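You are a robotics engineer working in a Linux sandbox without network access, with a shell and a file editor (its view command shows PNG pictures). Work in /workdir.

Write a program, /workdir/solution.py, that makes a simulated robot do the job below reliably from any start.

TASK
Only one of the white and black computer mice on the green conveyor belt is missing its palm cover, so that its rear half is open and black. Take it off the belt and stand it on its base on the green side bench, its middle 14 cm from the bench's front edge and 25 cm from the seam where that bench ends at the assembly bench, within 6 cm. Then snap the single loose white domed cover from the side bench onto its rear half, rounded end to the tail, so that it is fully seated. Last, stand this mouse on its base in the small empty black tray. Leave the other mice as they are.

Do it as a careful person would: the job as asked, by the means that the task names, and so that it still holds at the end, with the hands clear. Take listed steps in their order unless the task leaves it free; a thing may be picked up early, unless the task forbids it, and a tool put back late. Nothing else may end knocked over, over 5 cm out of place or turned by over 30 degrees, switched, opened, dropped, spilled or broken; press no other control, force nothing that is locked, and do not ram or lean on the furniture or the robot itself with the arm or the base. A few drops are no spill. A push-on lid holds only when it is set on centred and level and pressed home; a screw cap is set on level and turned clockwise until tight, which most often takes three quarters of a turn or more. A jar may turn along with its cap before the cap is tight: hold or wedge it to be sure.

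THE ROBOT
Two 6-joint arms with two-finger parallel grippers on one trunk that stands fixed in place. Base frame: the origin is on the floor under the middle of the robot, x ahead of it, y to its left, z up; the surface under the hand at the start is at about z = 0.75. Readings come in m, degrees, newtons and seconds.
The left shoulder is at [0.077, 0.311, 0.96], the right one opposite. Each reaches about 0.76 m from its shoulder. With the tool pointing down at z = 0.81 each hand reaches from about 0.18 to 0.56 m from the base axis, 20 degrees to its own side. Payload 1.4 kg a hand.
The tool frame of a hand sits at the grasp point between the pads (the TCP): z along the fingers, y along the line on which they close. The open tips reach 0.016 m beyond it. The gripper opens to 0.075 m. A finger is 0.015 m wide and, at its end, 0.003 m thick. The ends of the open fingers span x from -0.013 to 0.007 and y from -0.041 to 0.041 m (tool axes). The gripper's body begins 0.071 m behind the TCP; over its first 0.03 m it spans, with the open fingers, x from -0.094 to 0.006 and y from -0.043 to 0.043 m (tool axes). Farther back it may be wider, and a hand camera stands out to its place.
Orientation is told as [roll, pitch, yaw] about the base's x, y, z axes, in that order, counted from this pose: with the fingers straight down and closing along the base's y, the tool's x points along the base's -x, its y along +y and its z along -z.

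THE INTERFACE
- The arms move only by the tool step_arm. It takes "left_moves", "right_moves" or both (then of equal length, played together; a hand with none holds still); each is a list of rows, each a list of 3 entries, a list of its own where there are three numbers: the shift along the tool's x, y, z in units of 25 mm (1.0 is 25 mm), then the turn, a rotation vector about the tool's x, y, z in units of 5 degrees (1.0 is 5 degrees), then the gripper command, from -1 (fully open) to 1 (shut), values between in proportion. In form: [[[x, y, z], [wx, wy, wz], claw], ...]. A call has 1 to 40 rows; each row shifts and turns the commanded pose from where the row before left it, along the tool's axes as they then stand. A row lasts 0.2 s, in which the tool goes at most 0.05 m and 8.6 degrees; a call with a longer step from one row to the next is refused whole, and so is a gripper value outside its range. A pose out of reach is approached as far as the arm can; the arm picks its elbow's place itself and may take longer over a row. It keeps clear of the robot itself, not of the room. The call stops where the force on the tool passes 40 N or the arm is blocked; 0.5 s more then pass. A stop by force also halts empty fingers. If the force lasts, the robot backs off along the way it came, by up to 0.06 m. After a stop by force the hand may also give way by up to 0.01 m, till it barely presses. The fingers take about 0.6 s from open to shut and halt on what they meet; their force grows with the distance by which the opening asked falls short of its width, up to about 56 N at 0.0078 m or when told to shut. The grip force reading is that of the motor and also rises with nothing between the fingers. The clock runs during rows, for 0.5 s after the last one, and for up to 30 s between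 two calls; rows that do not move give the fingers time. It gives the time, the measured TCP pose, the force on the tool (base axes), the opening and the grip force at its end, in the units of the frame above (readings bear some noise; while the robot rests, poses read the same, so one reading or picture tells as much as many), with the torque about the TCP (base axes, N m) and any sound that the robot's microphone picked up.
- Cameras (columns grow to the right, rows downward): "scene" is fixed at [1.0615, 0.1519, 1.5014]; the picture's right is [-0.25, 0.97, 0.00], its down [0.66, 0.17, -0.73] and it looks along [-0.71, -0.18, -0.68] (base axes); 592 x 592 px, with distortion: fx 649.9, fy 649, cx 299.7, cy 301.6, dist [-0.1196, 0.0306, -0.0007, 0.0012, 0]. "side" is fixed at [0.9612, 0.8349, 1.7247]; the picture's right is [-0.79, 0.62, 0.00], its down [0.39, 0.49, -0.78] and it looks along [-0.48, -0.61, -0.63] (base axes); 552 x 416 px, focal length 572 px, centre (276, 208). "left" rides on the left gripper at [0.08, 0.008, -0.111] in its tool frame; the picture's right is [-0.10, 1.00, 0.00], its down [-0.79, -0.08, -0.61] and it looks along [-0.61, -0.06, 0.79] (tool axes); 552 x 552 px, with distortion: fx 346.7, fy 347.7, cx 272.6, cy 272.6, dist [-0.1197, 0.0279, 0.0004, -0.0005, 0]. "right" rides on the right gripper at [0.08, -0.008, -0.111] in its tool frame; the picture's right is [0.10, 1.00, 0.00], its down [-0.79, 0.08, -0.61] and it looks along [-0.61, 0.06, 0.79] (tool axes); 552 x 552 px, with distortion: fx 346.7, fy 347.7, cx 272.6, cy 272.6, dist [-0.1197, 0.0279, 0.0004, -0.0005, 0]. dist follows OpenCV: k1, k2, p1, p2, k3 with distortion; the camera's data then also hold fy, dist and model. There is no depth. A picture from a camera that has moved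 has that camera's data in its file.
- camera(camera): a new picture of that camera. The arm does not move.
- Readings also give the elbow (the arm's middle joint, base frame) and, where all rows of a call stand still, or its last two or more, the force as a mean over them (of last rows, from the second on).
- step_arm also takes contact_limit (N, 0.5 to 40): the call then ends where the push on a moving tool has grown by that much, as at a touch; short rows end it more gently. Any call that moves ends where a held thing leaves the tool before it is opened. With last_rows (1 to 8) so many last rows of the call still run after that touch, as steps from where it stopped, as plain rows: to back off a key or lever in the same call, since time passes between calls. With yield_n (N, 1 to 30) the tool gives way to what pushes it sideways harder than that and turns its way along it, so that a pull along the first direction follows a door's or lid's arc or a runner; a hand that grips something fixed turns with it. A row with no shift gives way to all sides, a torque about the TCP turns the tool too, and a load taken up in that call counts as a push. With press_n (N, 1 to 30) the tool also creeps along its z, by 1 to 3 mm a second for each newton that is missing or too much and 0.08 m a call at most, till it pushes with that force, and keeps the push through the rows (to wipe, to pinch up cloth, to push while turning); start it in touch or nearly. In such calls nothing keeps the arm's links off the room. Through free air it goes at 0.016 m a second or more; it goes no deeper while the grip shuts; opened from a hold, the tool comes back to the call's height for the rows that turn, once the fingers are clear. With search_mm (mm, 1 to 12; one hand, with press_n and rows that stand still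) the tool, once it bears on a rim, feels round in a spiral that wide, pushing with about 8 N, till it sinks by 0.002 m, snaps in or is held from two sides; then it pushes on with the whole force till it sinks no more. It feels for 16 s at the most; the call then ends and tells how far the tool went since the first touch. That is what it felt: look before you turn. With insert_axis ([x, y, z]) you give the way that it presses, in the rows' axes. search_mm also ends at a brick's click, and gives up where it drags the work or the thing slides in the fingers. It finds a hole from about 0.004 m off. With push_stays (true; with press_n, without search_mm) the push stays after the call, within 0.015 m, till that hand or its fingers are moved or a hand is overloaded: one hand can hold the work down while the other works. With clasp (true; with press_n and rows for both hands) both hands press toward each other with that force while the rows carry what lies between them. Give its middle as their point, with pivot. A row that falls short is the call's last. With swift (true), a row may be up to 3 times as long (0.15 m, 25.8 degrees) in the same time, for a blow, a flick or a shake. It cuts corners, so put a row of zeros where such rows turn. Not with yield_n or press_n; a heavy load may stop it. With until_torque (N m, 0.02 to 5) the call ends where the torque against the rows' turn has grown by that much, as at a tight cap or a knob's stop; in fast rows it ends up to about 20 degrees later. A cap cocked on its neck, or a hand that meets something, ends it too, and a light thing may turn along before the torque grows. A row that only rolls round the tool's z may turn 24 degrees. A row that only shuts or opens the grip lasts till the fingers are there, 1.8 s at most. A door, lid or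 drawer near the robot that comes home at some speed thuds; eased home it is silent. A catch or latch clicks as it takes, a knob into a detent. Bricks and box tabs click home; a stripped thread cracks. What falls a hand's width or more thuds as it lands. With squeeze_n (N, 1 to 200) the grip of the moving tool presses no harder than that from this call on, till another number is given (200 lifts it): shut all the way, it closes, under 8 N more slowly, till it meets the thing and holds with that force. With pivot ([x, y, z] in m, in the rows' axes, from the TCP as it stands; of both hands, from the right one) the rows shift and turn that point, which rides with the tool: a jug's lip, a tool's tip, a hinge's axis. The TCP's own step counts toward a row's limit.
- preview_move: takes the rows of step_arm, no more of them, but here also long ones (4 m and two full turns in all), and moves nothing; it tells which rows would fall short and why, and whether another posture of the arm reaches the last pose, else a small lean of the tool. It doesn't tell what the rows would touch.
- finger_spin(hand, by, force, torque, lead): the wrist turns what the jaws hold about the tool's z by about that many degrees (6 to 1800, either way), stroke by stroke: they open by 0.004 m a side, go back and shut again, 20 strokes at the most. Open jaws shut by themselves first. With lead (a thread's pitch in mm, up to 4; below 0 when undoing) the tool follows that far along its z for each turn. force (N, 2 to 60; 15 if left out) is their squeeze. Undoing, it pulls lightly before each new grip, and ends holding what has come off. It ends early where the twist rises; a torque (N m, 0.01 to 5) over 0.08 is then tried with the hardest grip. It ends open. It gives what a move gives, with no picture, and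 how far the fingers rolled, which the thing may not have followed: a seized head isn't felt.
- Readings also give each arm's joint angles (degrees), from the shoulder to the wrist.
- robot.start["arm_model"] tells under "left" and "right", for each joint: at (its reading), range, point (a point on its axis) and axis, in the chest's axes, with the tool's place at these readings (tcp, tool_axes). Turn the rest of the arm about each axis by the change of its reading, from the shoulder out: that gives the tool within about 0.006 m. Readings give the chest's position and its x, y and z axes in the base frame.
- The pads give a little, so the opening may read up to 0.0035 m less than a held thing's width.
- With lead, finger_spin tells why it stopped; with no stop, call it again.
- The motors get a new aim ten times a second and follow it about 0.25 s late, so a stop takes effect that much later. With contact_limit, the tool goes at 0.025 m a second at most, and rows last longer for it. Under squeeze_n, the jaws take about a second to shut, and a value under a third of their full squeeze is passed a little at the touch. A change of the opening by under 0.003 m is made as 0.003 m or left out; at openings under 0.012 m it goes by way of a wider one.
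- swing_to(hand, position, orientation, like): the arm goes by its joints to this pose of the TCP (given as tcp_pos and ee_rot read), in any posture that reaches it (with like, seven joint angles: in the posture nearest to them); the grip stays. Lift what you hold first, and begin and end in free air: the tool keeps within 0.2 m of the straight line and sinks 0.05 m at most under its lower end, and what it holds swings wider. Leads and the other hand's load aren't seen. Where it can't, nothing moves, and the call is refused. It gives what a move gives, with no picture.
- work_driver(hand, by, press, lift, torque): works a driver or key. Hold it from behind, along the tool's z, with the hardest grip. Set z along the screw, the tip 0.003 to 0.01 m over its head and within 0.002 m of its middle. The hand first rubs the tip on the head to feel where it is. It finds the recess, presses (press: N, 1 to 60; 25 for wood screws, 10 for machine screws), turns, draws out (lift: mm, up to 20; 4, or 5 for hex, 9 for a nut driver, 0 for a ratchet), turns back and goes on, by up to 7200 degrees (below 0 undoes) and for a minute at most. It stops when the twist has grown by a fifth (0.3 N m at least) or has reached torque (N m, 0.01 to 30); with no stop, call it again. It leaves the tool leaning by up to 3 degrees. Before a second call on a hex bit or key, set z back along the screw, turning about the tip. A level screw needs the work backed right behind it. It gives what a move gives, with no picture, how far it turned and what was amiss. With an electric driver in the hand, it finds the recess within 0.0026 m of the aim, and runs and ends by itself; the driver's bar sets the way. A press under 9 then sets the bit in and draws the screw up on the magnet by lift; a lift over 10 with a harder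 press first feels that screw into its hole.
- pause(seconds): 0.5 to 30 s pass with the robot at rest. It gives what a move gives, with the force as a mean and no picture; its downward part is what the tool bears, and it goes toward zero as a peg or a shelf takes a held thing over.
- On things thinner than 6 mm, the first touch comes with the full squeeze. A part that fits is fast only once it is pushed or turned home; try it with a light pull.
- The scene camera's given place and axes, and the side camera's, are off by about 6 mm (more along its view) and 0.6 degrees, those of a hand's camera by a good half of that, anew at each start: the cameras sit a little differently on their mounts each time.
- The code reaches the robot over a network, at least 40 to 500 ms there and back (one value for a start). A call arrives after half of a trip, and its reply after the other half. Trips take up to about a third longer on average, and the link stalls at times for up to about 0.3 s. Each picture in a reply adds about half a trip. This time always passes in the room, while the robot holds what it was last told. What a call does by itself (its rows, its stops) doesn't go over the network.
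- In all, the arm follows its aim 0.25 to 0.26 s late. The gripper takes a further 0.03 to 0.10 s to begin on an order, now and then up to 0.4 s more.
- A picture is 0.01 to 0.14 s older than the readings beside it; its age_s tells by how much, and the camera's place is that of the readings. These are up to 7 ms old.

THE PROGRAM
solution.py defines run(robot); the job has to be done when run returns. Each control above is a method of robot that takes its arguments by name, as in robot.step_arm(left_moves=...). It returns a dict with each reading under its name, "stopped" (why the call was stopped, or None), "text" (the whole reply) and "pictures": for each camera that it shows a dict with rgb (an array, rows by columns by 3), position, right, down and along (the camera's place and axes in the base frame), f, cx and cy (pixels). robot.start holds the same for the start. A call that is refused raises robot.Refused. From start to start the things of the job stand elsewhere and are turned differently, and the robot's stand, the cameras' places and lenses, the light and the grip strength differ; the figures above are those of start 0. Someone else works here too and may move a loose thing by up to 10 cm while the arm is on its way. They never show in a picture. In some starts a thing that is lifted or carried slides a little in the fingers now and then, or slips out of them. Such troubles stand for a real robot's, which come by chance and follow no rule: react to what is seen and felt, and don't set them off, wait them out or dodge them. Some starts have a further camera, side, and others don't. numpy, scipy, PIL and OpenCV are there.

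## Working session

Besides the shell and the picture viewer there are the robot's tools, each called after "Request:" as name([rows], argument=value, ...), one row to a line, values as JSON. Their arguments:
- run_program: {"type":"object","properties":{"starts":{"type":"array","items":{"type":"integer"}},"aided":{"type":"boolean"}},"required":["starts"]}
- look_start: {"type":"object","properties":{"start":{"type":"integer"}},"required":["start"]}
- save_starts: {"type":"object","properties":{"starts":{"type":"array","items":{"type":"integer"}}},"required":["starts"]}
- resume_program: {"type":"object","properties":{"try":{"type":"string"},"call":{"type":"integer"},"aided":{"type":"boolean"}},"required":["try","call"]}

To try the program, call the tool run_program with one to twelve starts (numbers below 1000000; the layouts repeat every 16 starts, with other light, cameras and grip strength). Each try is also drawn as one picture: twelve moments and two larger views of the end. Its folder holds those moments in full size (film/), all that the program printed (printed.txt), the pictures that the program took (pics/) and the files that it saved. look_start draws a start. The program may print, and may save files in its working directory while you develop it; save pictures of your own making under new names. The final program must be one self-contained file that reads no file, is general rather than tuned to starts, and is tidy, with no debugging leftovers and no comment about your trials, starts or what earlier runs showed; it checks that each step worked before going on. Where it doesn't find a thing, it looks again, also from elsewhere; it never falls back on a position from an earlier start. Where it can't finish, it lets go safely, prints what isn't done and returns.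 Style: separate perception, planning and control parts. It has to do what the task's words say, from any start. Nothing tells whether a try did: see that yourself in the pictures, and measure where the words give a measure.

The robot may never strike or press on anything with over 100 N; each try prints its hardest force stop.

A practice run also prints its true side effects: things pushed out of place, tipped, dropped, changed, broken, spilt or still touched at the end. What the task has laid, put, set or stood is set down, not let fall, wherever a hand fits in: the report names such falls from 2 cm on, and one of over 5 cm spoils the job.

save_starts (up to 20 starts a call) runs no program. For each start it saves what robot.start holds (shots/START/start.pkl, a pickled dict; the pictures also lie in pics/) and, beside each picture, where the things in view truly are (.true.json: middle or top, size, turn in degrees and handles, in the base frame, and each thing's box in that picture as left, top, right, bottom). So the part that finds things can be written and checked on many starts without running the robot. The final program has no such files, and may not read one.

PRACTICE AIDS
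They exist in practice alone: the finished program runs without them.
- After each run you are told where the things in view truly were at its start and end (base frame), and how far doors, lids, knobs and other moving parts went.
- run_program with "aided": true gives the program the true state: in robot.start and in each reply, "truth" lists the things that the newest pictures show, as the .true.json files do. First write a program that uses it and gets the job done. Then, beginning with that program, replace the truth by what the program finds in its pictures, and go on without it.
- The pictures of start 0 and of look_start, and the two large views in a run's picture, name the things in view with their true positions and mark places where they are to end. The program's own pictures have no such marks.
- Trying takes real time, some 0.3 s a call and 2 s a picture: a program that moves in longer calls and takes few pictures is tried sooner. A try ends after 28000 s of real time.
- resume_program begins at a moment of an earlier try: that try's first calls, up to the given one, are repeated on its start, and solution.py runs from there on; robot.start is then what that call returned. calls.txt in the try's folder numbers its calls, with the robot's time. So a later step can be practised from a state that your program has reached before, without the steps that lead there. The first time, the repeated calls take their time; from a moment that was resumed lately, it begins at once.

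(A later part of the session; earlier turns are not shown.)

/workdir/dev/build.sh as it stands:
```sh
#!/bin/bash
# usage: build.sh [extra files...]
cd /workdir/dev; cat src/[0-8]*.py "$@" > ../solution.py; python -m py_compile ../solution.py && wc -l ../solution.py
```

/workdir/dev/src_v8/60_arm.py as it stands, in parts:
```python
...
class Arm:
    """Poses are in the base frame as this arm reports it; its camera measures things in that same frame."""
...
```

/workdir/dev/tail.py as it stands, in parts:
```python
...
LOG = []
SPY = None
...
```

Request:
run_program(starts=[4,7,12,0,1,3,822892,901293,933246,764943])

```text
start 4: the program ran to its end; ended at 451 s after 230 calls; force stops 0; side effects: none; picture: runs/051_start4/film.png
truly, at the start (base frame, m): loose-covered mouse middle [0.577, 0.2, 0.772], turned -74.0 degrees; side bench top [0.34, 0.13, 0.75], turned -90.0 degrees; black tray top [0.292, -0.299, 0.754], turned 143.0 degrees; bag of light guides middle [0.355, 0.55, 0.798], turned -90.0 degrees; white palm cover middle [0.34, -0.02, 0.762], turned -90.0 degrees; black parts tray middle [0.292, -0.299, 0.76], turned 143.0 degrees; frosted light guide middle [0.515, -0.165, 0.757], turned -81.0 degrees; left mouse button middle [0.554, 0.689, 0.78], turned to -0.0 degrees (shut 0.0, open 1.0); frosted light guide middle [0.53, -0.188, 0.759], turned 0.0 degrees; right mouse button middle [0.574, 0.368, 0.78], turned to -0.0 degrees (shut 0.0, open 1.0); frosted light guide middle [0.545, -0.189, 0.758], turned -134.0 degrees; frosted light guide middle [0.543, -0.175, 0.752], turned -157.0 degrees; frosted light guide middle [0.548, -0.201, 0.76], turned -110.0 degrees; frosted light guide middle [0.555, -0.214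, 0.77], turned -180.0 degrees; scroll wheel middle [0.566, 0.35, 0.777], turned to -0.0 degrees (shut 0.0, open 360.0); right mouse button middle [0.562, 0.724, 0.78], turned to -0.0 degrees (shut 0.0, open 1.0)
truly, at the end (base frame, m): loose-covered mouse middle [0.292, -0.301, 0.773], turned -44.0 degrees; side bench top [0.34, 0.13, 0.75], turned -90.0 degrees; black tray top [0.292, -0.299, 0.754], turned 143.0 degrees; bag of light guides middle [0.355, 0.55, 0.798], turned -90.0 degrees; left mouse button middle [0.286, -0.332, 0.781], turned to -0.0 degrees (shut 0.0, open 1.0); yellow thumb button middle [0.305, -0.331, 0.776], slid to -0.0 (shut 0.0, open 0.001); scroll wheel middle [0.267, -0.325, 0.778], turned to 0.0 degrees (shut 0.0, open 360.0); yellow speed button middle [0.285, -0.308, 0.788], slid to -0.0 (shut 0.0, open 0.001); right mouse button middle [0.26, -0.307, 0.781], turned to -0.0 degrees (shut 0.0, open 1.0); frosted light guide middle [0.299, -0.293, 0.782], turned -44.0 degrees; black parts tray middle [0.292, -0.299, 0.76], turned 143.0 degrees; white palm cover middle [0.319, -0.273, 0.778], turned -45.0 degrees; right mouse button middle [0.574, 0.368, 0.78], turned to -0.0 degrees (shut 0.0, open 1.0); scroll wheel middle [0.566, 0.35, 0.777], turned to -0.0 degrees (shut 0.0, open 360.0); left mouse button middle [0.574, 0.332, 0.78], turned to -0.0 degrees (shut 0.0, open 1.0); yellow speed button middle [0.591, 0.35, 0.787], slid to -0.0 (shut 0.0, open 0.001)
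truly, parts that move: left mouse button turns from 0 (shut) to 1 (open) degrees: -0 at the start, -0 to -0 on the way, -0 at the end; right mouse button turns from 0 (shut) to 1 (open) degrees: -0 at the start, -0 to -0 on the way, -0 at the end; scroll wheel turns from 0 (shut) to 360 (open) degrees: -0 at the start, -0 to -0 on the way, 0 at the end; right mouse button turns from 0 (shut) to 1 (open) degrees: -0 at the start, -0 to -0 on the way, -0 at the end; right mouse button turns from 0 (shut) to 1 (open) degrees: -0 at the start, -0 to -0 on the way, -0 at the end; left mouse button turns from 0 (shut) to 1 (open) degrees: -0 at the start, -0 to -0 on the way, -0 at the end; yellow speed button slides from 0 (shut) to 1 (open) mm: -0 at the start, -0 to -0 on the way, -0 at the end; left mouse button turns from 0 (shut) to 1 (open) degrees: -0 at the start, -0 to -0 on the way, -0 at the end
Looking again, because injected drop
Done.
end 230 t=450

start 7: the program ran to its end; ended at 666 s after 208 calls; force stops 1, the hardest at 40 N; side effects: none; picture: runs/051_start7/film.png
truly, at the start (base frame, m): loose-covered mouse middle [0.625, 0.195, 0.772], turned 99.0 degrees; side bench top [0.34, 0.08, 0.75], turned -90.0 degrees; black tray top [0.289, -0.324, 0.754], turned 54.0 degrees; white palm cover middle [0.34, -0.07, 0.762], turned -90.0 degrees; bag of light guides middle [0.355, 0.5, 0.798], turned -90.0 degrees; black parts tray middle [0.289, -0.324, 0.76], turned 54.0 degrees; frosted light guide middle [0.515, -0.215, 0.757], turned -81.0 degrees; frosted light guide middle [0.53, -0.238, 0.759], turned 0.0 degrees; frosted light guide middle [0.543, -0.225, 0.752], turned -157.0 degrees; left mouse button middle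 [0.558, -0.024, 0.78], turned to -0.0 degrees (shut 0.0, open 1.0); frosted light guide middle [0.545, -0.239, 0.758], turned -134.0 degrees; yellow thumb button middle [0.568, -0.04, 0.775], slid to -0.0 (shut 0.0, open 0.001); frosted light guide middle [0.548, -0.251, 0.76], turned -110.0 degrees; scroll wheel middle [0.555, -0.004, 0.777], turned to -0.0 degrees (shut 0.0, open 360.0); frosted light guide middle [0.555, -0.264, 0.77], turned -180.0 degrees; yellow speed button middle [0.579, -0.011, 0.787], slid to -0.0 (shut 0.0, open 0.001)
truly, at the end (base frame, m): loose-covered mouse middle [0.339, 0.095, 0.769], turned 61.0 degrees; side bench top [0.34, 0.08, 0.75], turned -90.0 degrees; black tray top [0.289, -0.324, 0.754], turned 54.0 degrees; bag of light guides middle [0.355, 0.5, 0.798], turned -90.0 degrees; black parts tray middle [0.289, -0.324, 0.76], turned 54.0 degrees; left mouse button middle [0.554, 0.639, 0.78], turned to -0.0 degrees (shut 0.0, open 1.0); scroll wheel middle [0.55, 0.659, 0.777], turned to -0.0 degrees (shut 0.0, open 360.0); right mouse button middle [0.574, 0.318, 0.78], turned to -0.0 degrees (shut 0.0, open 1.0); yellow speed button middle [0.574, 0.653, 0.787], slid to -0.0 (shut 0.0, open 0.001); scroll wheel middle [0.566, 0.3, 0.777], turned to -0.0 degrees (shut 0.0, open 360.0); right mouse button middle [0.562, 0.674, 0.78], turned to -0.0 degrees (shut 0.0, open 1.0); frosted light guide middle [0.53, -0.238, 0.759], turned 0.0 degrees; finished mouse middle [0.584, 0.65, 0.772], turned -104.0 degrees; frosted light guide middle [0.556, -0.268, 0.761], turned -111.0 degrees; frosted light guide middle [0.555, -0.264, 0.77], turned -180.0 degrees; frosted light guide middle [0.594, 0.648, 0.781], turned -104.0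 degrees
truly, parts that move: left mouse button turns from 0 (shut) to 1 (open) degrees: -0 at the start, -0 to -0 on the way, -0 at the end; yellow thumb button slides from 0 (shut) to 1 (open) mm: -0 at the start, -0 to -0 on the way, -0 at the end; scroll wheel turns from 0 (shut) to 360 (open) degrees: -0 at the start, -0 to -0 on the way, -0 at the end; yellow speed button slides from 0 (shut) to 1 (open) mm: -0 at the start, -0 to -0 on the way, -0 at the end; left mouse button turns from 0 (shut) to 1 (open) degrees: -0 at the start, -0 to -0 on the way, -0 at the end; left mouse button turns from 0 (shut) to 1 (open) degrees: -0 at the start, -0 to -0 on the way, -0 at the end; scroll wheel turns from 0 (shut) to 360 (open) degrees: -0 at the start, -0 to -0 on the way, -0 at the end; right mouse button turns from 0 (shut) to 1 (open) degrees: -0 at the start, -0 to -0 on the way, -0 at the end
Looking again, because injected drop
Looking again, because the right arm was stopped
Looking again, because the mouse front is not where it was
Looking again, because the mouse front is not where it was
Looking again, because the mouse front is not where it was
Looking again, because the mouse front is not where it was
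Looking again, because the mouse front is not where it was
Looking again, beca

start 12: the program ran to its end; ended at 1254 s after 324 calls; force stops 0; side effects: none; picture: runs/051_start12/film.png
truly, at the start (base frame, m): loose-covered mouse middle [0.614, 0.251, 0.772], turned -90.0 degrees; side bench top [0.29, 0.18, 0.75], turned -90.0 degrees; black tray top [0.321, -0.15, 0.754], turned 156.0 degrees; black parts tray middle [0.321, -0.15, 0.76], turned 156.0 degrees; white palm cover middle [0.29, 0.03, 0.762], turned -90.0 degrees; frosted light guide middle [0.465, -0.115, 0.757], turned -81.0 degrees; frosted light guide middle [0.48, -0.138, 0.759], turned 0.0 degrees; frosted light guide middle [0.493, -0.125, 0.752], turned -157.0 degrees; frosted light guide middle [0.495, -0.139, 0.758], turned -134.0 degrees; frosted light guide middle [0.498, -0.151, 0.76], turned -110.0 degrees; frosted light guide middle [0.505, -0.164, 0.77], turned -180.0 degrees; frosted light guide middle [0.506, -0.168, 0.761], turned -111.0 degrees; frosted light guide middle [0.52, -0.152, 0.767], turned 52.0 degrees; frosted light guide middle [0.512, -0.174, 0.754], turned -131.0 degrees; frosted light guide middle [0.52, -0.175, 0.762], turned -8.0 degrees; left mouse button middle [0.524, 0.382, 0.78], turned to -0.0 degrees (shut 0.0, open 1.0)
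truly, at the end (base frame, m): loose-covered mouse middle [0.296, 0.2, 0.769], turned -22.0 degrees; side bench top [0.29, 0.18, 0.75], turned -90.0 degrees; black tray top [0.321, -0.15, 0.754], turned 156.0 degrees; bag of light guides middle [0.305, 0.6, 0.798], turned -90.0 degrees; scroll wheel middle [0.516, 0.4, 0.777], turned to -0.0 degrees (shut 0.0, open 360.0); right mouse button middle [0.524, 0.418, 0.78], turned to -0.0 degrees (shut 0.0, open 1.0); left mouse button middle [0.524, 0.382, 0.78], turned to -0.0 degrees (shut 0.0, open 1.0); yellow speed button middle [0.541, 0.4, 0.787], slid to -0.0 (shut 0.0, open 0.001); white palm cover middle [0.337, 0.21, 0.773], turned -75.0 degrees; yellow thumb button middle [0.538, 0.369, 0.775], slid to -0.0 (shut 0.0, open 0.001); yellow speed button middle [0.292, 0.191, 0.784], slid to -0.0 (shut 0.0, open 0.001); finished mouse middle [0.551, 0.4, 0.772], turned -90.0 degrees; frosted light guide middle [0.561, 0.4, 0.781], turned -90.0 degrees; right mouse button middle [0.269, 0.182, 0.777], turned to -0.0 degrees (shut 0.0, open 1.0); left mouse button middle [0.303, 0.168, 0.777], turned to -0.0 degrees (shut 0.0, open 1.0); scroll wheel middle [0.283, 0.168, 0.774], turned to -0.0 degrees (shut 0.0, open 360.0)
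truly, parts that move: left mouse button turns from 0 (shut) to 1 (open) degrees: -0 at the start, -0 to -0 on the way, -0 at the end; scroll wheel turns from 0 (shut) to 360 (open) degrees: -0 at the start, -0 to -0 on the way, -0 at the end; right mouse button turns from 0 (shut) to 1 (open) degrees: -0 at the start, -0 to -0 on the way, -0 at the end; left mouse button turns from 0 (shut) to 1 (open) degrees: -0 at the start, -0 to -0 on the way, -0 at the end; yellow speed button slides from 0 (shut) to 1 (open) mm: -0 at the start, -0 to -0 on the way, -0 at the end; yellow thumb button slides from 0 (shut) to 1 (open) mm: -0 at the start, -0 to -0 on the way, -0 at the end; left mouse button turns from 0 (shut) to 1 (open) degrees: -0 at the start, -0 to -0 on the way, -0 at the end; right mouse button turns from 0 (shut) to 1 (open) degrees: -0 at the start, -0 to -0 on the way, -0 at the end
Looking again, because injected drop
Looking again, because the cover is not in sight
Looking again, because the cover is not in sight
Looking again, because the cover is not in sight
Looking again, because the cover is not in sight
Looking again, because the cover is not in sight
Looking again, because the cover is not in sight
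Looking again, because the cover is not in sight
Looking again, becau

start 0: the program ran to its end; ended at 419 s after 220 calls; force stops 0; side effects: none; picture: runs/051_start0/film.png
truly, at the start (base frame, m): loose-covered mouse middle [0.583, 0.174, 0.772], turned 64.0 degrees; side bench top [0.34, 0.08, 0.75], turned -90.0 degrees; black tray top [0.318, -0.278, 0.754], turned 28.0 degrees; bag of light guides middle [0.355, 0.5, 0.798], turned -90.0 degrees; white palm cover middle [0.34, -0.07, 0.762], turned -90.0 degrees; black parts tray middle [0.318, -0.278, 0.76], turned 28.0 degrees; frosted light guide middle [0.515, -0.215, 0.757], turned -81.0 degrees; left mouse button middle [0.554, 0.639, 0.78], turned to -0.0 degrees (shut 0.0, open 1.0); frosted light guide middle [0.53, -0.238, 0.759], turned 0.0 degrees; left mouse button middle [0.558, -0.024, 0.78], turned to -0.0 degrees (shut 0.0, open 1.0); frosted light guide middle [0.543, -0.225, 0.752], turned -157.0 degrees; frosted light guide middle [0.545, -0.239, 0.758], turned -134.0 degrees; yellow thumb button middle [0.568, -0.04, 0.775], slid to -0.0 (shut 0.0, open 0.001); scroll wheel middle [0.555, -0.004, 0.777], turned to -0.0 degrees (shut 0.0, open 360.0); right mouse button middle [0.562, 0.674, 0.78], turned to -0.0 degrees (shut 0.0, open 1.0); frosted light guide middle [0.548, -0.251, 0.76], turned -110.0 degrees
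truly, at the end (base frame, m): loose-covered mouse middle [0.317, -0.278, 0.773], turned 20.0 degrees; side bench top [0.34, 0.08, 0.75], turned -90.0 degrees; black tray top [0.318, -0.278, 0.754], turned 28.0 degrees; bag of light guides middle [0.355, 0.5, 0.798], turned -90.0 degrees; right mouse button middle [0.309, -0.309, 0.781], turned to -0.0 degrees (shut 0.0, open 1.0); scroll wheel middle [0.329, -0.31, 0.778], turned to -0.0 degrees (shut 0.0, open 360.0); yellow speed button middle [0.321, -0.287, 0.788], slid to -0.0 (shut 0.0, open 0.001); left mouse button middle [0.344, -0.297, 0.781], turned to -0.0 degrees (shut 0.0, open 1.0); frosted light guide middle [0.314, -0.268, 0.782], turned 20.0 degrees; yellow thumb button middle [0.351, -0.279, 0.776], slid to -0.0 (shut 0.0, open 0.001); black parts tray middle [0.318, -0.278, 0.76], turned 28.0 degrees; white palm cover middle [0.304, -0.242, 0.778], turned 19.0 degrees; right mouse button middle [0.574, 0.318, 0.78], turned to -0.0 degrees (shut 0.0, open 1.0); scroll wheel middle [0.566, 0.3, 0.777], turned to -0.0 degrees (shut 0.0, open 360.0); frosted light guide middle [0.53, -0.238, 0.759], turned 0.0 degrees; frosted light guide middle [0.556, -0.268, 0.761], turned -111.0 degrees
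truly, parts that move: left mouse button turns from 0 (shut) to 1 (open) degrees: -0 at the start, -0 to -0 on the way, -0 at the end; left mouse button turns from 0 (shut) to 1 (open) degrees: -0 at the start, -0 to -0 on the way, -0 at the end; yellow thumb button slides from 0 (shut) to 1 (open) mm: -0 at the start, -0 to -0 on the way, -0 at the end; scroll wheel turns from 0 (shut) to 360 (open) degrees: -0 at the start, -0 to -0 on the way, -0 at the end; right mouse button turns from 0 (shut) to 1 (open) degrees: -0 at the start, -0 to -0 on the way, -0 at the end; left mouse button turns from 0 (shut) to 1 (open) degrees: -0 at the start, -0 to -0 on the way, -0 at the end; yellow speed button slides from 0 (shut) to 1 (open) mm: -0 at the start, -0 to -0 on the way, -0 at the end; right mouse button turns from 0 (shut) to 1 (open) degrees: -0 at the start, -0 to -0 on the way, -0 at the end
Looking again, because injected drop
Looking again, because the right arm was stopped
Done.
end 220 t=419

start 1: the program ran to its end; ended at 322 s after 200 calls; force stops 0; side effects: none; picture: runs/051_start1/film.png
truly, at the start (base frame, m): loose-covered mouse middle [0.527, 0.21, 0.772], turned -153.0 degrees; side bench top [0.29, 0.13, 0.75], turned -90.0 degrees; black tray top [0.233, -0.307, 0.754], turned 3.0 degrees; bag of light guides middle [0.305, 0.55, 0.798], turned -90.0 degrees; frosted light guide middle [0.465, -0.165, 0.757], turned -81.0 degrees; frosted light guide middle [0.48, -0.188, 0.759], turned 0.0 degrees; frosted light guide middle [0.495, -0.189, 0.758], turned -134.0 degrees; frosted light guide middle [0.505, -0.214, 0.77], turned -180.0 degrees; frosted light guide middle [0.498, -0.201, 0.76], turned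 -110.0 degrees; frosted light guide middle [0.493, -0.175, 0.752], turned -157.0 degrees; white palm cover middle [0.29, -0.02, 0.762], turned -90.0 degrees; frosted light guide middle [0.506, -0.218, 0.761], turned -111.0 degrees; frosted light guide middle [0.52, -0.202, 0.767], turned 52.0 degrees; frosted light guide middle [0.512, -0.224, 0.754], turned -131.0 degrees; frosted light guide middle [0.52, -0.225, 0.762], turned -8.0 degrees; frosted light guide middle [0.55, -0.192, 0.766], turned -148.0 degrees
truly, at the end (base frame, m): loose-covered mouse middle [0.232, -0.31, 0.773], turned -147.0 degrees; side bench top [0.29, 0.13, 0.75], turned -90.0 degrees; black tray top [0.233, -0.307, 0.754], turned 3.0 degrees; bag of light guides middle [0.305, 0.55, 0.798], turned -90.0 degrees; white palm cover middle [0.253, -0.342, 0.778], turned -147.0 degrees; frosted light guide middle [0.238, -0.319, 0.782], turned -147.0 degrees; yellow speed button middle [0.227, -0.302, 0.788], slid to -0.0 (shut 0.0, open 0.001); yellow thumb button middle [0.199, -0.316, 0.776], slid to -0.0 (shut 0.0, open 0.001); left mouse button middle [0.202, -0.297, 0.781], turned to -0.0 degrees (shut 0.0, open 1.0); black parts tray middle [0.233, -0.307, 0.76], turned 3.0 degrees; right mouse button middle [0.233, -0.278, 0.781], turned to -0.0 degrees (shut 0.0, open 1.0); scroll wheel middle [0.213, -0.281, 0.778], turned to -0.0 degrees (shut 0.0, open 360.0); right mouse button middle [0.524, 0.368, 0.78], turned to -0.0 degrees (shut 0.0, open 1.0); scroll wheel middle [0.516, 0.35, 0.777], turned to -0.0 degrees (shut 0.0, open 360.0); left mouse button middle [0.524, 0.332, 0.78], turned to -0.0 degrees (shut 0.0, open 1.0); yellow speed button middle [0.541, 0.35, 0.787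], slid to -0.0 (shut 0.0, open 0.001)
truly, parts that move: right mouse button turns from 0 (shut) to 1 (open) degrees: -0 at the start, -0 to -0 on the way, -0 at the end; scroll wheel turns from 0 (shut) to 360 (open) degrees: -0 at the start, -0 to -0 on the way, -0 at the end; left mouse button turns from 0 (shut) to 1 (open) degrees: -0 at the start, -0 to -0 on the way, -0 at the end; yellow speed button slides from 0 (shut) to 1 (open) mm: -0 at the start, -0 to -0 on the way, -0 at the end; left mouse button turns from 0 (shut) to 1 (open) degrees: -0 at the start, -0 to -0 on the way, -0 at the end; yellow thumb button slides from 0 (shut) to 1 (open) mm: -0 at the start, -0 to -0 on the way, -0 at the end; scroll wheel turns from 0 (shut) to 360 (open) degrees: -0 at the start, -0 to -0 on the way, -0 at the end; right mouse button turns from 0 (shut) to 1 (open) degrees: -0 at the start, -0 to -0 on the way, -0 at the end
Looking again, because injected drop
Done.
end 200 t=321

start 3: the program ran to its end; ended at 745 s after 360 calls; force stops 0; side effects: none; picture: runs/051_start3/film.png
truly, at the start (base frame, m): loose-covered mouse middle [0.597, 0.141, 0.772], turned -150.0 degrees; side bench top [0.34, 0.08, 0.75], turned -90.0 degrees; black tray top [0.317, -0.334, 0.754], turned -41.0 degrees; bag of light guides middle [0.355, 0.5, 0.798], turned -90.0 degrees; black parts tray middle [0.317, -0.334, 0.76], turned -41.0 degrees; white palm cover middle [0.34, -0.07, 0.762], turned -90.0 degrees; frosted light guide middle [0.515, -0.215, 0.757], turned -81.0 degrees; frosted light guide middle [0.53, -0.238, 0.759], turned 0.0 degrees; frosted light guide middle [0.545, -0.239, 0.758], turned -134.0 degrees; frosted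 light guide middle [0.548, -0.251, 0.76], turned -110.0 degrees; frosted light guide middle [0.543, -0.225, 0.752], turned -157.0 degrees; frosted light guide middle [0.555, -0.264, 0.77], turned -180.0 degrees; frosted light guide middle [0.556, -0.268, 0.761], turned -111.0 degrees; left mouse button middle [0.554, 0.639, 0.78], turned to -0.0 degrees (shut 0.0, open 1.0); yellow thumb button middle [0.564, 0.623, 0.775], slid to -0.0 (shut 0.0, open 0.001); frosted light guide middle [0.57, -0.252, 0.767], turned 52.0 degrees
truly, at the end (base frame, m): loose-covered mouse middle [0.318, -0.333, 0.773], turned -49.0 degrees; side bench top [0.34, 0.08, 0.75], turned -90.0 degrees; black tray top [0.317, -0.334, 0.754], turned -41.0 degrees; bag of light guides middle [0.355, 0.5, 0.798], turned -90.0 degrees; left mouse button middle [0.31, -0.364, 0.781], turned to -0.0 degrees (shut 0.0, open 1.0); scroll wheel middle [0.292, -0.355, 0.778], turned to 0.0 degrees (shut 0.0, open 360.0); yellow speed button middle [0.311, -0.339, 0.788], slid to -0.0 (shut 0.0, open 0.001); yellow thumb button middle [0.329, -0.364, 0.776], slid to -0.0 (shut 0.0, open 0.001); right mouse button middle [0.286, -0.336, 0.781], turned to -0.0 degrees (shut 0.0, open 1.0); frosted light guide middle [0.326, -0.326, 0.782], turned -49.0 degrees; black parts tray middle [0.317, -0.334, 0.76], turned -41.0 degrees; white palm cover middle [0.347, -0.307, 0.778], turned -49.0 degrees; left mouse button middle [0.554, 0.639, 0.78], turned to -0.0 degrees (shut 0.0, open 1.0); yellow thumb button middle [0.564, 0.623, 0.775], slid to -0.0 (shut 0.0, open 0.001); right mouse button middle [0.574, 0.318, 0.78], turned to -0.0 degrees (shut 0.0, open 1.0); right mouse button middle [0.562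, 0.674, 0.78], turned to -0.0 degrees (shut 0.0, open 1.0)
truly, parts that move: left mouse button turns from 0 (shut) to 1 (open) degrees: -0 at the start, -0 to -0 on the way, -0 at the end; yellow thumb button slides from 0 (shut) to 1 (open) mm: -0 at the start, -0 to -0 on the way, -0 at the end; right mouse button turns from 0 (shut) to 1 (open) degrees: -0 at the start, -0 to -0 on the way, -0 at the end; scroll wheel turns from 0 (shut) to 360 (open) degrees: -0 at the start, -0 to -0 on the way, 0 at the end; right mouse button turns from 0 (shut) to 1 (open) degrees: -0 at the start, -0 to -0 on the way, -0 at the end; scroll wheel turns from 0 (shut) to 360 (open) degrees: -0 at the start, -0 to -0 on the way, -0 at the end; right mouse button turns from 0 (shut) to 1 (open) degrees: -0 at the start, -0 to -0 on the way, -0 at the end; left mouse button turns from 0 (shut) to 1 (open) degrees: -0 at the start, -0 to -0 on the way, -0 at the end
Looking again, because the left arm was stopped
Looking again, because injected drop
Looking again, because the hand does not get to the cover
Looking again, because the hand does not get to the cover
Looking again, because the hand does not get to the cover
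Done.
end 360 t=745

start 822892: the program ran to its end; ended at 250 s after 161 calls; force stops 0; side effects: none; picture: runs/051_start822892/film.png
truly, at the start (base frame, m): loose-covered mouse middle [0.614, 0.251, 0.772], turned -90.0 degrees; side bench top [0.29, 0.18, 0.75], turned -90.0 degrees; black tray top [0.321, -0.15, 0.754], turned 156.0 degrees; white palm cover middle [0.29, 0.03, 0.762], turned -90.0 degrees; black parts tray middle [0.321, -0.15, 0.76], turned 156.0 degrees; left mouse button middle [0.524, 0.382, 0.78], turned to -0.0 degrees (shut 0.0, open 1.0); scroll wheel middle [0.516, 0.4, 0.777], turned to -0.0 degrees (shut 0.0, open 360.0); yellow thumb button middle [0.538, 0.369, 0.775], slid to -0.0 (shut 0.0, open 0.001); yellow speed button middle [0.541, 0.4, 0.787], slid to -0.0 (shut 0.0, open 0.001); frosted light guide middle [0.465, -0.115, 0.757], turned -81.0 degrees; right mouse button middle [0.524, 0.418, 0.78], turned to -0.0 degrees (shut 0.0, open 1.0); right mouse button middle [0.518, 0.111, 0.78], turned to -0.0 degrees (shut 0.0, open 1.0); scroll wheel middle [0.579, 0.251, 0.777], turned to -0.0 degrees (shut 0.0, open 360.0); scroll wheel middle [0.505, 0.096, 0.777], turned to -0.0 degrees (shut 0.0, open 360.0); right mouse button middle [0.587, 0.269, 0.78], turned to -0.0 degrees (shut 0.0, open 1.0); left mouse button middle [0.587, 0.233, 0.78], turned to -0.0 degrees (shut 0.0, open 1.0)
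truly, at the end (base frame, m): loose-covered mouse middle [0.319, -0.151, 0.773], turned -31.0 degrees; side bench top [0.29, 0.18, 0.75], turned -90.0 degrees; black tray top [0.321, -0.15, 0.754], turned 156.0 degrees; bag of light guides middle [0.305, 0.6, 0.798], turned -90.0 degrees; scroll wheel middle [0.516, 0.4, 0.777], turned to -0.0 degrees (shut 0.0, open 360.0); right mouse button middle [0.524, 0.418, 0.78], turned to -0.0 degrees (shut 0.0, open 1.0); left mouse button middle [0.524, 0.382, 0.78], turned to -0.0 degrees (shut 0.0, open 1.0); yellow speed button middle [0.541, 0.4, 0.787], slid to -0.0 (shut 0.0, open 0.001); yellow thumb button middle [0.538, 0.369, 0.775], slid to -0.0 (shut 0.0, open 0.001); finished mouse middle [0.551, 0.4, 0.772], turned -90.0 degrees; left mouse button middle [0.321, -0.183, 0.781], turned to -0.0 degrees (shut 0.0, open 1.0); frosted light guide middle [0.561, 0.4, 0.781], turned -90.0 degrees; scroll wheel middle [0.301, -0.181, 0.778], turned to -0.0 degrees (shut 0.0, open 360.0); yellow thumb button middle [0.339, -0.178, 0.776], slid to -0.0 (shut 0.0, open 0.001); right mouse button middle [0.29, -0.164, 0.781], turned to -0.0 degrees (shut 0.0, open 1.0); yellow speed button middle [0.314, -0.159, 0.788], slid to -0.0 (shut 0.0, open 0.001)
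truly, parts that move: left mouse button turns from 0 (shut) to 1 (open) degrees: -0 at the start, -0 to -0 on the way, -0 at the end; scroll wheel turns from 0 (shut) to 360 (open) degrees: -0 at the start, -0 to -0 on the way, -0 at the end; yellow thumb button slides from 0 (shut) to 1 (open) mm: -0 at the start, -0 to -0 on the way, -0 at the end; yellow speed button slides from 0 (shut) to 1 (open) mm: -0 at the start, -0 to -0 on the way, -0 at the end; right mouse button turns from 0 (shut) to 1 (open) degrees: -0 at the start, -0 to -0 on the way, -0 at the end; right mouse button turns from 0 (shut) to 1 (open) degrees: -0 at the start, -0 to -0 on the way, -0 at the end; scroll wheel turns from 0 (shut) to 360 (open) degrees: -0 at the start, -0 to -0 on the way, -0 at the end; scroll wheel turns from 0 (shut) to 360 (open) degrees: -0 at the start, -0 to -0 on the way, -0 at the end
Done.
end 161 t=250

start 901293: the program ran to its end; ended at 268 s after 170 calls; force stops 0; side effects: none; picture: runs/051_start901293/film.png
truly, at the start (base frame, m): loose-covered mouse middle [0.686, 0.186, 0.772], turned -125.0 degrees; side bench top [0.34, 0.08, 0.75], turned -90.0 degrees; black tray top [0.356, -0.279, 0.754], turned 98.0 degrees; white palm cover middle [0.34, -0.07, 0.762], turned -90.0 degrees; black parts tray middle [0.356, -0.279, 0.76], turned 98.0 degrees; left mouse button middle [0.574, 0.282, 0.78], turned to -0.0 degrees (shut 0.0, open 1.0); scroll wheel middle [0.566, 0.3, 0.777], turned to -0.0 degrees (shut 0.0, open 360.0); right mouse button middle [0.568, 0.011, 0.78], turned to -0.0 degrees (shut 0.0, open 1.0); scroll wheel middle [0.555, -0.004, 0.777], turned to -0.0 degrees (shut 0.0, open 360.0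); yellow thumb button middle [0.588, 0.269, 0.775], slid to -0.0 (shut 0.0, open 0.001); yellow speed button middle [0.591, 0.3, 0.787], slid to -0.0 (shut 0.0, open 0.001); right mouse button middle [0.574, 0.318, 0.78], turned to -0.0 degrees (shut 0.0, open 1.0); left mouse button middle [0.558, -0.024, 0.78], turned to -0.0 degrees (shut 0.0, open 1.0); yellow speed button middle [0.579, -0.011, 0.787], slid to -0.0 (shut 0.0, open 0.001); frosted light guide middle [0.515, -0.215, 0.757], turned -81.0 degrees; finished mouse middle [0.601, 0.3, 0.772], turned -90.0 degrees
truly, at the end (base frame, m): loose-covered mouse middle [0.353, -0.278, 0.773], turned 98.0 degrees; side bench top [0.34, 0.08, 0.75], turned -90.0 degrees; black tray top [0.356, -0.279, 0.754], turned 98.0 degrees; bag of light guides middle [0.355, 0.5, 0.798], turned -90.0 degrees; white palm cover middle [0.315, -0.283, 0.778], turned 98.0 degrees; frosted light guide middle [0.343, -0.279, 0.782], turned 98.0 degrees; yellow speed button middle [0.363, -0.277, 0.788], slid to -0.0 (shut 0.0, open 0.001); right mouse button middle [0.382, -0.293, 0.781], turned to -0.0 degrees (shut 0.0, open 1.0); scroll wheel middle [0.387, -0.273, 0.778], turned to -0.0 degrees (shut 0.0, open 360.0); black parts tray middle [0.356, -0.279, 0.76], turned 98.0 degrees; left mouse button middle [0.377, -0.256, 0.781], turned to -0.0 degrees (shut 0.0, open 1.0); yellow thumb button middle [0.362, -0.246, 0.776], slid to -0.0 (shut 0.0, open 0.001); left mouse button middle [0.554, 0.639, 0.78], turned to -0.0 degrees (shut 0.0, open 1.0); right mouse button middle [0.574, 0.318, 0.78], turned to -0.0 degrees (shut 0.0, open 1.0); scroll wheel middle [0.566, 0.3, 0.777], turned to -0.0 degrees (shut 0.0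, open 360.0); frosted light guide middle [0.53, -0.238, 0.759], turned 0.0 degrees
truly, parts that move: left mouse button turns from 0 (shut) to 1 (open) degrees: -0 at the start, -0 to -0 on the way, -0 at the end; scroll wheel turns from 0 (shut) to 360 (open) degrees: -0 at the start, -0 to -0 on the way, -0 at the end; right mouse button turns from 0 (shut) to 1 (open) degrees: -0 at the start, -0 to -0 on the way, -0 at the end; scroll wheel turns from 0 (shut) to 360 (open) degrees: -0 at the start, -0 to -0 on the way, -0 at the end; yellow thumb button slides from 0 (shut) to 1 (open) mm: -0 at the start, -0 to -0 on the way, -0 at the end; yellow speed button slides from 0 (shut) to 1 (open) mm: -0 at the start, -0 to -0 on the way, -0 at the end; right mouse button turns from 0 (shut) to 1 (open) degrees: -0 at the start, -0 to -0 on the way, -0 at the end; left mouse button turns from 0 (shut) to 1 (open) degrees: -0 at the start, -0 to -0 on the way, -0 at the end
Done.
end 170 t=268

start 933246: the program ran to its end; ended at 280 s after 150 calls; force stops 0; side effects: none; picture: runs/051_start933246/film.png
truly, at the start (base frame, m): loose-covered mouse middle [0.714, 0.155, 0.772], turned -119.0 degrees; side bench top [0.34, 0.08, 0.75], turned -90.0 degrees; black tray top [0.38, -0.287, 0.754], turned -72.0 degrees; white palm cover middle [0.34, -0.07, 0.762], turned -90.0 degrees; black parts tray middle [0.38, -0.287, 0.76], turned -72.0 degrees; frosted light guide middle [0.515, -0.215, 0.757], turned -81.0 degrees; frosted light guide middle [0.53, -0.238, 0.759], turned 0.0 degrees; frosted light guide middle [0.543, -0.225, 0.752], turned -157.0 degrees; frosted light guide middle [0.545, -0.239, 0.758], turned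 -134.0 degrees; frosted light guide middle [0.548, -0.251, 0.76], turned -110.0 degrees; frosted light guide middle [0.555, -0.264, 0.77], turned -180.0 degrees; frosted light guide middle [0.556, -0.268, 0.761], turned -111.0 degrees; frosted light guide middle [0.57, -0.252, 0.767], turned 52.0 degrees; left mouse button middle [0.574, 0.282, 0.78], turned to -0.0 degrees (shut 0.0, open 1.0); frosted light guide middle [0.562, -0.274, 0.754], turned -131.0 degrees; scroll wheel middle [0.566, 0.3, 0.777], turned to -0.0 degrees (shut 0.0, open 360.0)
truly, at the end (base frame, m): loose-covered mouse middle [0.377, -0.29, 0.773], turned 108.0 degrees; side bench top [0.34, 0.08, 0.75], turned -90.0 degrees; black tray top [0.38, -0.287, 0.754], turned -72.0 degrees; bag of light guides middle [0.355, 0.5, 0.798], turned -90.0 degrees; white palm cover middle [0.34, -0.302, 0.778], turned 108.0 degrees; frosted light guide middle [0.366, -0.294, 0.782], turned 108.0 degrees; yellow speed button middle [0.386, -0.287, 0.788], slid to -0.0 (shut 0.0, open 0.001); right mouse button middle [0.407, -0.299, 0.781], turned to -0.0 degrees (shut 0.0, open 1.0); black parts tray middle [0.38, -0.287, 0.76], turned -72.0 degrees; scroll wheel middle [0.409, -0.28, 0.778], turned to -0.0 degrees (shut 0.0, open 360.0); left mouse button middle [0.396, -0.265, 0.781], turned to -0.0 degrees (shut 0.0, open 1.0); yellow thumb button middle [0.379, -0.257, 0.776], slid to -0.0 (shut 0.0, open 0.001); right mouse button middle [0.574, 0.318, 0.78], turned to -0.0 degrees (shut 0.0, open 1.0); frosted light guide middle [0.53, -0.238, 0.759], turned 0.0 degrees; scroll wheel middle [0.566, 0.3, 0.777], turned to -0.0 degrees (shut 0.0, open 360.0); frosted light guide middle [0.556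, -0.268, 0.761], turned -111.0 degrees
truly, parts that move: left mouse button turns from 0 (shut) to 1 (open) degrees: -0 at the start, -0 to -0 on the way, -0 at the end; scroll wheel turns from 0 (shut) to 360 (open) degrees: -0 at the start, -0 to -0 on the way, -0 at the end; right mouse button turns from 0 (shut) to 1 (open) degrees: -0 at the start, -0 to -0 on the way, -0 at the end; yellow speed button slides from 0 (shut) to 1 (open) mm: -0 at the start, -0 to -0 on the way, -0 at the end; scroll wheel turns from 0 (shut) to 360 (open) degrees: -0 at the start, -0 to -0 on the way, -0 at the end; yellow thumb button slides from 0 (shut) to 1 (open) mm: -0 at the start, -0 to -0 on the way, -0 at the end; left mouse button turns from 0 (shut) to 1 (open) degrees: -0 at the start, -0 to -0 on the way, -0 at the end; left mouse button turns from 0 (shut) to 1 (open) degrees: -0 at the start, -0 to -0 on the way, -0 at the end
Done.
end 150 t=279

start 764943: the program ran to its end; ended at 271 s after 151 calls; force stops 0; side effects: none; picture: runs/051_start764943/film.png
truly, at the start (base frame, m): loose-covered mouse middle [0.645, 0.188, 0.772], turned -130.0 degrees; side bench top [0.34, 0.13, 0.75], turned -90.0 degrees; black tray top [0.352, -0.268, 0.754], turned 120.0 degrees; black parts tray middle [0.352, -0.268, 0.76], turned 120.0 degrees; white palm cover middle [0.34, -0.02, 0.762], turned -90.0 degrees; frosted light guide middle [0.515, -0.165, 0.757], turned -81.0 degrees; frosted light guide middle [0.53, -0.188, 0.759], turned 0.0 degrees; bag of light guides middle [0.355, 0.55, 0.798], turned -90.0 degrees; frosted light guide middle [0.545, -0.189, 0.758], turned -134.0 degrees; frosted light guide middle [0.543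, -0.175, 0.752], turned -157.0 degrees; frosted light guide middle [0.548, -0.201, 0.76], turned -110.0 degrees; frosted light guide middle [0.555, -0.214, 0.77], turned -180.0 degrees; frosted light guide middle [0.556, -0.218, 0.761], turned -111.0 degrees; frosted light guide middle [0.57, -0.202, 0.767], turned 52.0 degrees; frosted light guide middle [0.562, -0.224, 0.754], turned -131.0 degrees; frosted light guide middle [0.57, -0.225, 0.762], turned -8.0 degrees
truly, at the end (base frame, m): loose-covered mouse middle [0.353, -0.27, 0.773], turned 127.0 degrees; side bench top [0.34, 0.13, 0.75], turned -90.0 degrees; black tray top [0.352, -0.268, 0.754], turned 120.0 degrees; bag of light guides middle [0.355, 0.55, 0.798], turned -90.0 degrees; white palm cover middle [0.322, -0.293, 0.778], turned 127.0 degrees; frosted light guide middle [0.344, -0.277, 0.782], turned 127.0 degrees; yellow speed button middle [0.36, -0.264, 0.788], slid to -0.0 (shut 0.0, open 0.001); right mouse button middle [0.385, -0.269, 0.781], turned to -0.0 degrees (shut 0.0, open 1.0); black parts tray middle [0.352, -0.268, 0.76], turned 120.0 degrees; yellow thumb button middle [0.344, -0.238, 0.776], slid to -0.0 (shut 0.0, open 0.001); left mouse button middle [0.363, -0.24, 0.781], turned to -0.0 degrees (shut 0.0, open 1.0); scroll wheel middle [0.38, -0.249, 0.778], turned to -0.0 degrees (shut 0.0, open 360.0); right mouse button middle [0.574, 0.368, 0.78], turned to -0.0 degrees (shut 0.0, open 1.0); scroll wheel middle [0.566, 0.35, 0.777], turned to -0.0 degrees (shut 0.0, open 360.0); left mouse button middle [0.574, 0.332, 0.78], turned to -0.0 degrees (shut 0.0, open 1.0); yellow speed button middle [0.591, 0.35, 0.787], slid to -0.0 (shut 0.0, open 0.001)
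truly, parts that move: right mouse button turns from 0 (shut) to 1 (open) degrees: -0 at the start, -0 to -0 on the way, -0 at the end; scroll wheel turns from 0 (shut) to 360 (open) degrees: -0 at the start, -0 to -0 on the way, -0 at the end; left mouse button turns from 0 (shut) to 1 (open) degrees: -0 at the start, -0 to -0 on the way, -0 at the end; yellow speed button slides from 0 (shut) to 1 (open) mm: -0 at the start, -0 to -0 on the way, -0 at the end; yellow thumb button slides from 0 (shut) to 1 (open) mm: -0 at the start, -0 to -0 on the way, -0 at the end; left mouse button turns from 0 (shut) to 1 (open) degrees: -0 at the start, -0 to -0 on the way, -0 at the end; scroll wheel turns from 0 (shut) to 360 (open) degrees: -0 at the start, -0 to -0 on the way, -0 at the end; right mouse button turns from 0 (shut) to 1 (open) degrees: -0 at the start, -0 to -0 on the way, -0 at the end
Done.
end 151 t=270
```

```bash
cd /workdir; for s in 7 0 3; do echo == $s; sed -n '/FAULT dropped/,$p' runs/051_start$s/out.txt | grep -vE "0\.52|^      \.|Looking" | head -38 | cut -c1-190; done
```

```text
== 7
FAULT dropped cover (315 82 799 h129 l2)
   TROUBLE 64 injected drop ['bring_cover', 'fetch', 'move']
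# 64 t=139 recover
# 67 t=143 survey
# 70 t=152 examine
    ? 73 mouse front 0.045 ['(346 87 752 h156 l2)'] 0.2s
    ? 73 mouse 0.02 [] 0.1s
cover by 73 [-15.8 -19.6   6.2  16.4 -34.3 -35.5]
# 73 t=172 seat_cover
error 76 [-16.  -20.8   7.2  15.5 -35.7 -34.8] False
# 76 t=180 examine
    ? 79 mouse front 0.045 ['(345 87 751 h156 l2)'] 0.2s
    ? 79 mouse 0.02 [] 0.1s
cover by 79 [-15.9 -19.9   6.6  15.8 -35.2 -35.8]
   ! 107 step_arm ['stopped in row 1 (right hand): the force on the tool passed its limit at 40 N (the readings are from after the stop); the commanded pose is now the measured one']
   ! 109 step_arm ['stopped in row 6 (right hand): the held thing left the tool; the commanded pose is now the measured one']
   TROUBLE 109 the right arm was stopped ['seat_cover', 'pick', 'move', 'move']
# 109 t=224 recover
# 115 t=232 survey
# 119 t=242 examine
    ? 124 mouse front 0.045 [] 0.1s
    ? 124 mouse front 0.14 [] 1.3s
    ? 124 mouse front 0.14 [] 4.7s
    ? 127 mouse front 0.045 [] 0.1s
    ? 127 mouse front 0.14 [] 1.8s
    ? 127 mouse front 0.14 [] 5.5s
    ? 130 mouse front 0.045 [] 0.2s
    ? 130 mouse front 0.14 [] 1.8s
    ? 130 mouse front 0.14 [] 5.2s
   TROUBLE 130 the mouse front is not where it was ['examine', 'spot']
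   TROUBLE 130 the mouse front is not where it was ['survey', 'g', 'examine', 'spot']
# 130 t=285 recover
# 130 t=285 survey
# 132 t=299 examine
    ? 135 mouse front 0.045 [] 0.1s
    ? 135 mouse front 0.14 [] 1.3s
    ? 135 mouse front 0.14 [] 4.2s
    ? 138 mouse front 0.045 [] 0.1s
== 0
FAULT dropped cover (334 56 801 h88 l0)
   TROUBLE 61 injected drop ['bring_cover', 'fetch', 'move']
# 61 t=123 recover
# 64 t=128 survey
# 67 t=136 examine
    ? 70 mouse front 0.045 [] 0.2s
    ? 70 mouse front 0.14 [] 1.4s
    ? 70 mouse front 0.14 ['(360 102 753 h150 l2)'] 4.8s
    ? 70 mouse 0.02 [] 0.1s
cover by 70 [-61.8 -47.3 -21.3   5.7   5.2 -73.5]
# 70 t=153 bring_cover
  plan 70 cover (354 31 749 h75 l0) right y24 h89 t10 -> (327 121 767 h150 l7) z50  room 60
    ? 73 cover 0.045 ['(337 40 752 h76 l1)'] 0.1s
    ? 73 open mouse 0.045 ['(357 100 754 h150 l1)'] 0.1s
  plan 73 cover (337 40 752 h76 l1) right y24 h89 t10 -> (324 118 768 h150 l7) z50  room 57
# 73 t=170 rehearse
    ? 76 open mouse 0.045 ['(360 101 754 h150 l1)'] 0.2s
    ? 76 cover 0.045 ['(339 42 749 h76 l1)'] 0.1s
  plan 79 cover (339 42 749 h76 l1) right y24 h89 t10 -> (326 123 767 h150 l7) z50  room 59
   ! 90 step_arm ['stopped in row 6 (right hand): the held thing left the tool; the commanded pose is now the measured one']
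   TROUBLE 90 the right arm was stopped ['bring_cover', 'fetch', 'pick', 'move', 'move']
# 90 t=195 recover
# 93 t=200 survey
# 96 t=207 examine
    ? 99 mouse front 0.045 [] 0.1s
    ? 99 mouse front 0.14 [] 1.3s
    ? 99 mouse front 0.14 ['(358 104 754 h150 l3)'] 5.3s
    ? 99 mouse 0.02 [] 0.1s
cover by 99 [-58.4 -49.9 -21.1   4.9   6.  -81.3]
    ? 105 cover 0.26 ['(338 50 751 h69 l2)'] 1.9s
# 105 t=254 bring_cover
  plan 105 cover (338 50 751 h69 l2) right y24 h89 t8 -> (325 122 767 h150 l7) z44  room 36
    ? 108 cover 0.045 ['(339 44 751 h68 l1)'] 0.1s
    ? 108 open mouse 0.045 ['(355 102 754 h150 l1)'] 0.1s
  plan 108 cover (339 44 751 h68 l1) right y24 h89 t8 -> (322 120 767 h150 l7) z44  room 36
# 108 t=262 rehearse
    ? 111 open mouse 0.045 ['(360 102 753 h150 l2)'] 0.2s
    ? 111 cover 0.045 ['(344 44 750 h68 l1)'] 0.1s
== 3
FAULT dropped cover (358 9 799 h-28 l1)
   TROUBLE 92 injected drop ['bring_cover', 'fetch', 'move']
# 92 t=200 recover
# 95 t=205 survey
# 98 t=213 examine
    ? 101 mouse front 0.045 ['(339 80 751 h-45 l0)'] 0.2s
    ? 101 mouse 0.02 [] 0.2s
cover by 101 [49.3 24.3 -3.2  1.3  8.5 19.8]
# 101 t=229 seat_cover
error 104 [48.9 23.6 -3.7  0.6  7.9 19.9] False
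# 104 t=239 examine
    ? 107 mouse front 0.045 ['(340 81 752 h-44 l0)'] 0.1s
    ? 107 mouse 0.02 [] 0.1s
cover by 107 [49.7 25.6 -4.9  1.7  8.  19.7]
   TROUBLE 131 the hand does not get to the cover ['seat_cover', 'pick', 'descend']
# 131 t=283 recover
# 136 t=293 survey
# 141 t=304 examine
    ? 144 mouse front 0.045 ['(339 81 752 h-44 l0)'] 0.1s
    ? 144 mouse 0.02 [] 0.1s
cover by 144 [50.7 26.7 -5.   0.5  5.7 18.4]
# 144 t=320 seat_cover
error 147 [49.7 24.5 -4.2 -0.7  6.1 18.5] False
# 147 t=329 examine
    ? 150 mouse front 0.045 ['(340 83 752 h-44 l0)'] 0.2s
    ? 150 mouse 0.02 [] 0.1s
cover by 150 [50.9 28.3 -6.9  1.   5.5 18.5]
   TROUBLE 174 the hand does not get to the cover ['seat_cover', 'pick', 'descend']
# 174 t=374 recover
# 179 t=384 survey
# 186 t=398 examine
    ? 189 mouse front 0.045 ['(339 84 751 h-44 l0)'] 0.1s
    ? 189 mouse 0.02 [] 0.1s
cover by 189 [51.4 26.8 -4.   0.4  5.8 17.5]
# 189 t=416 seat_cover
error 192 [50.3 25.3 -4.1 -0.8  6.  17.4] False
# 192 t=425 examine
    ? 195 mouse front 0.045 ['(340 84 751 h-44 l0)'] 0.1s
```

```bash
cd /workdir/dev; cat >> tail.py <<'EOF'
_mv = Arm.move
def move(self, *a, **k):
    try: return _mv(self, *a, **k)
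    finally: LOG.append(dict(kind='sag', n=SPY.n, side=self.side, sag=self.sag, load=self.load is not None))
Arm.move = move
EOF
./build.sh tail.py
```

```text
1724 ../solution.py
```

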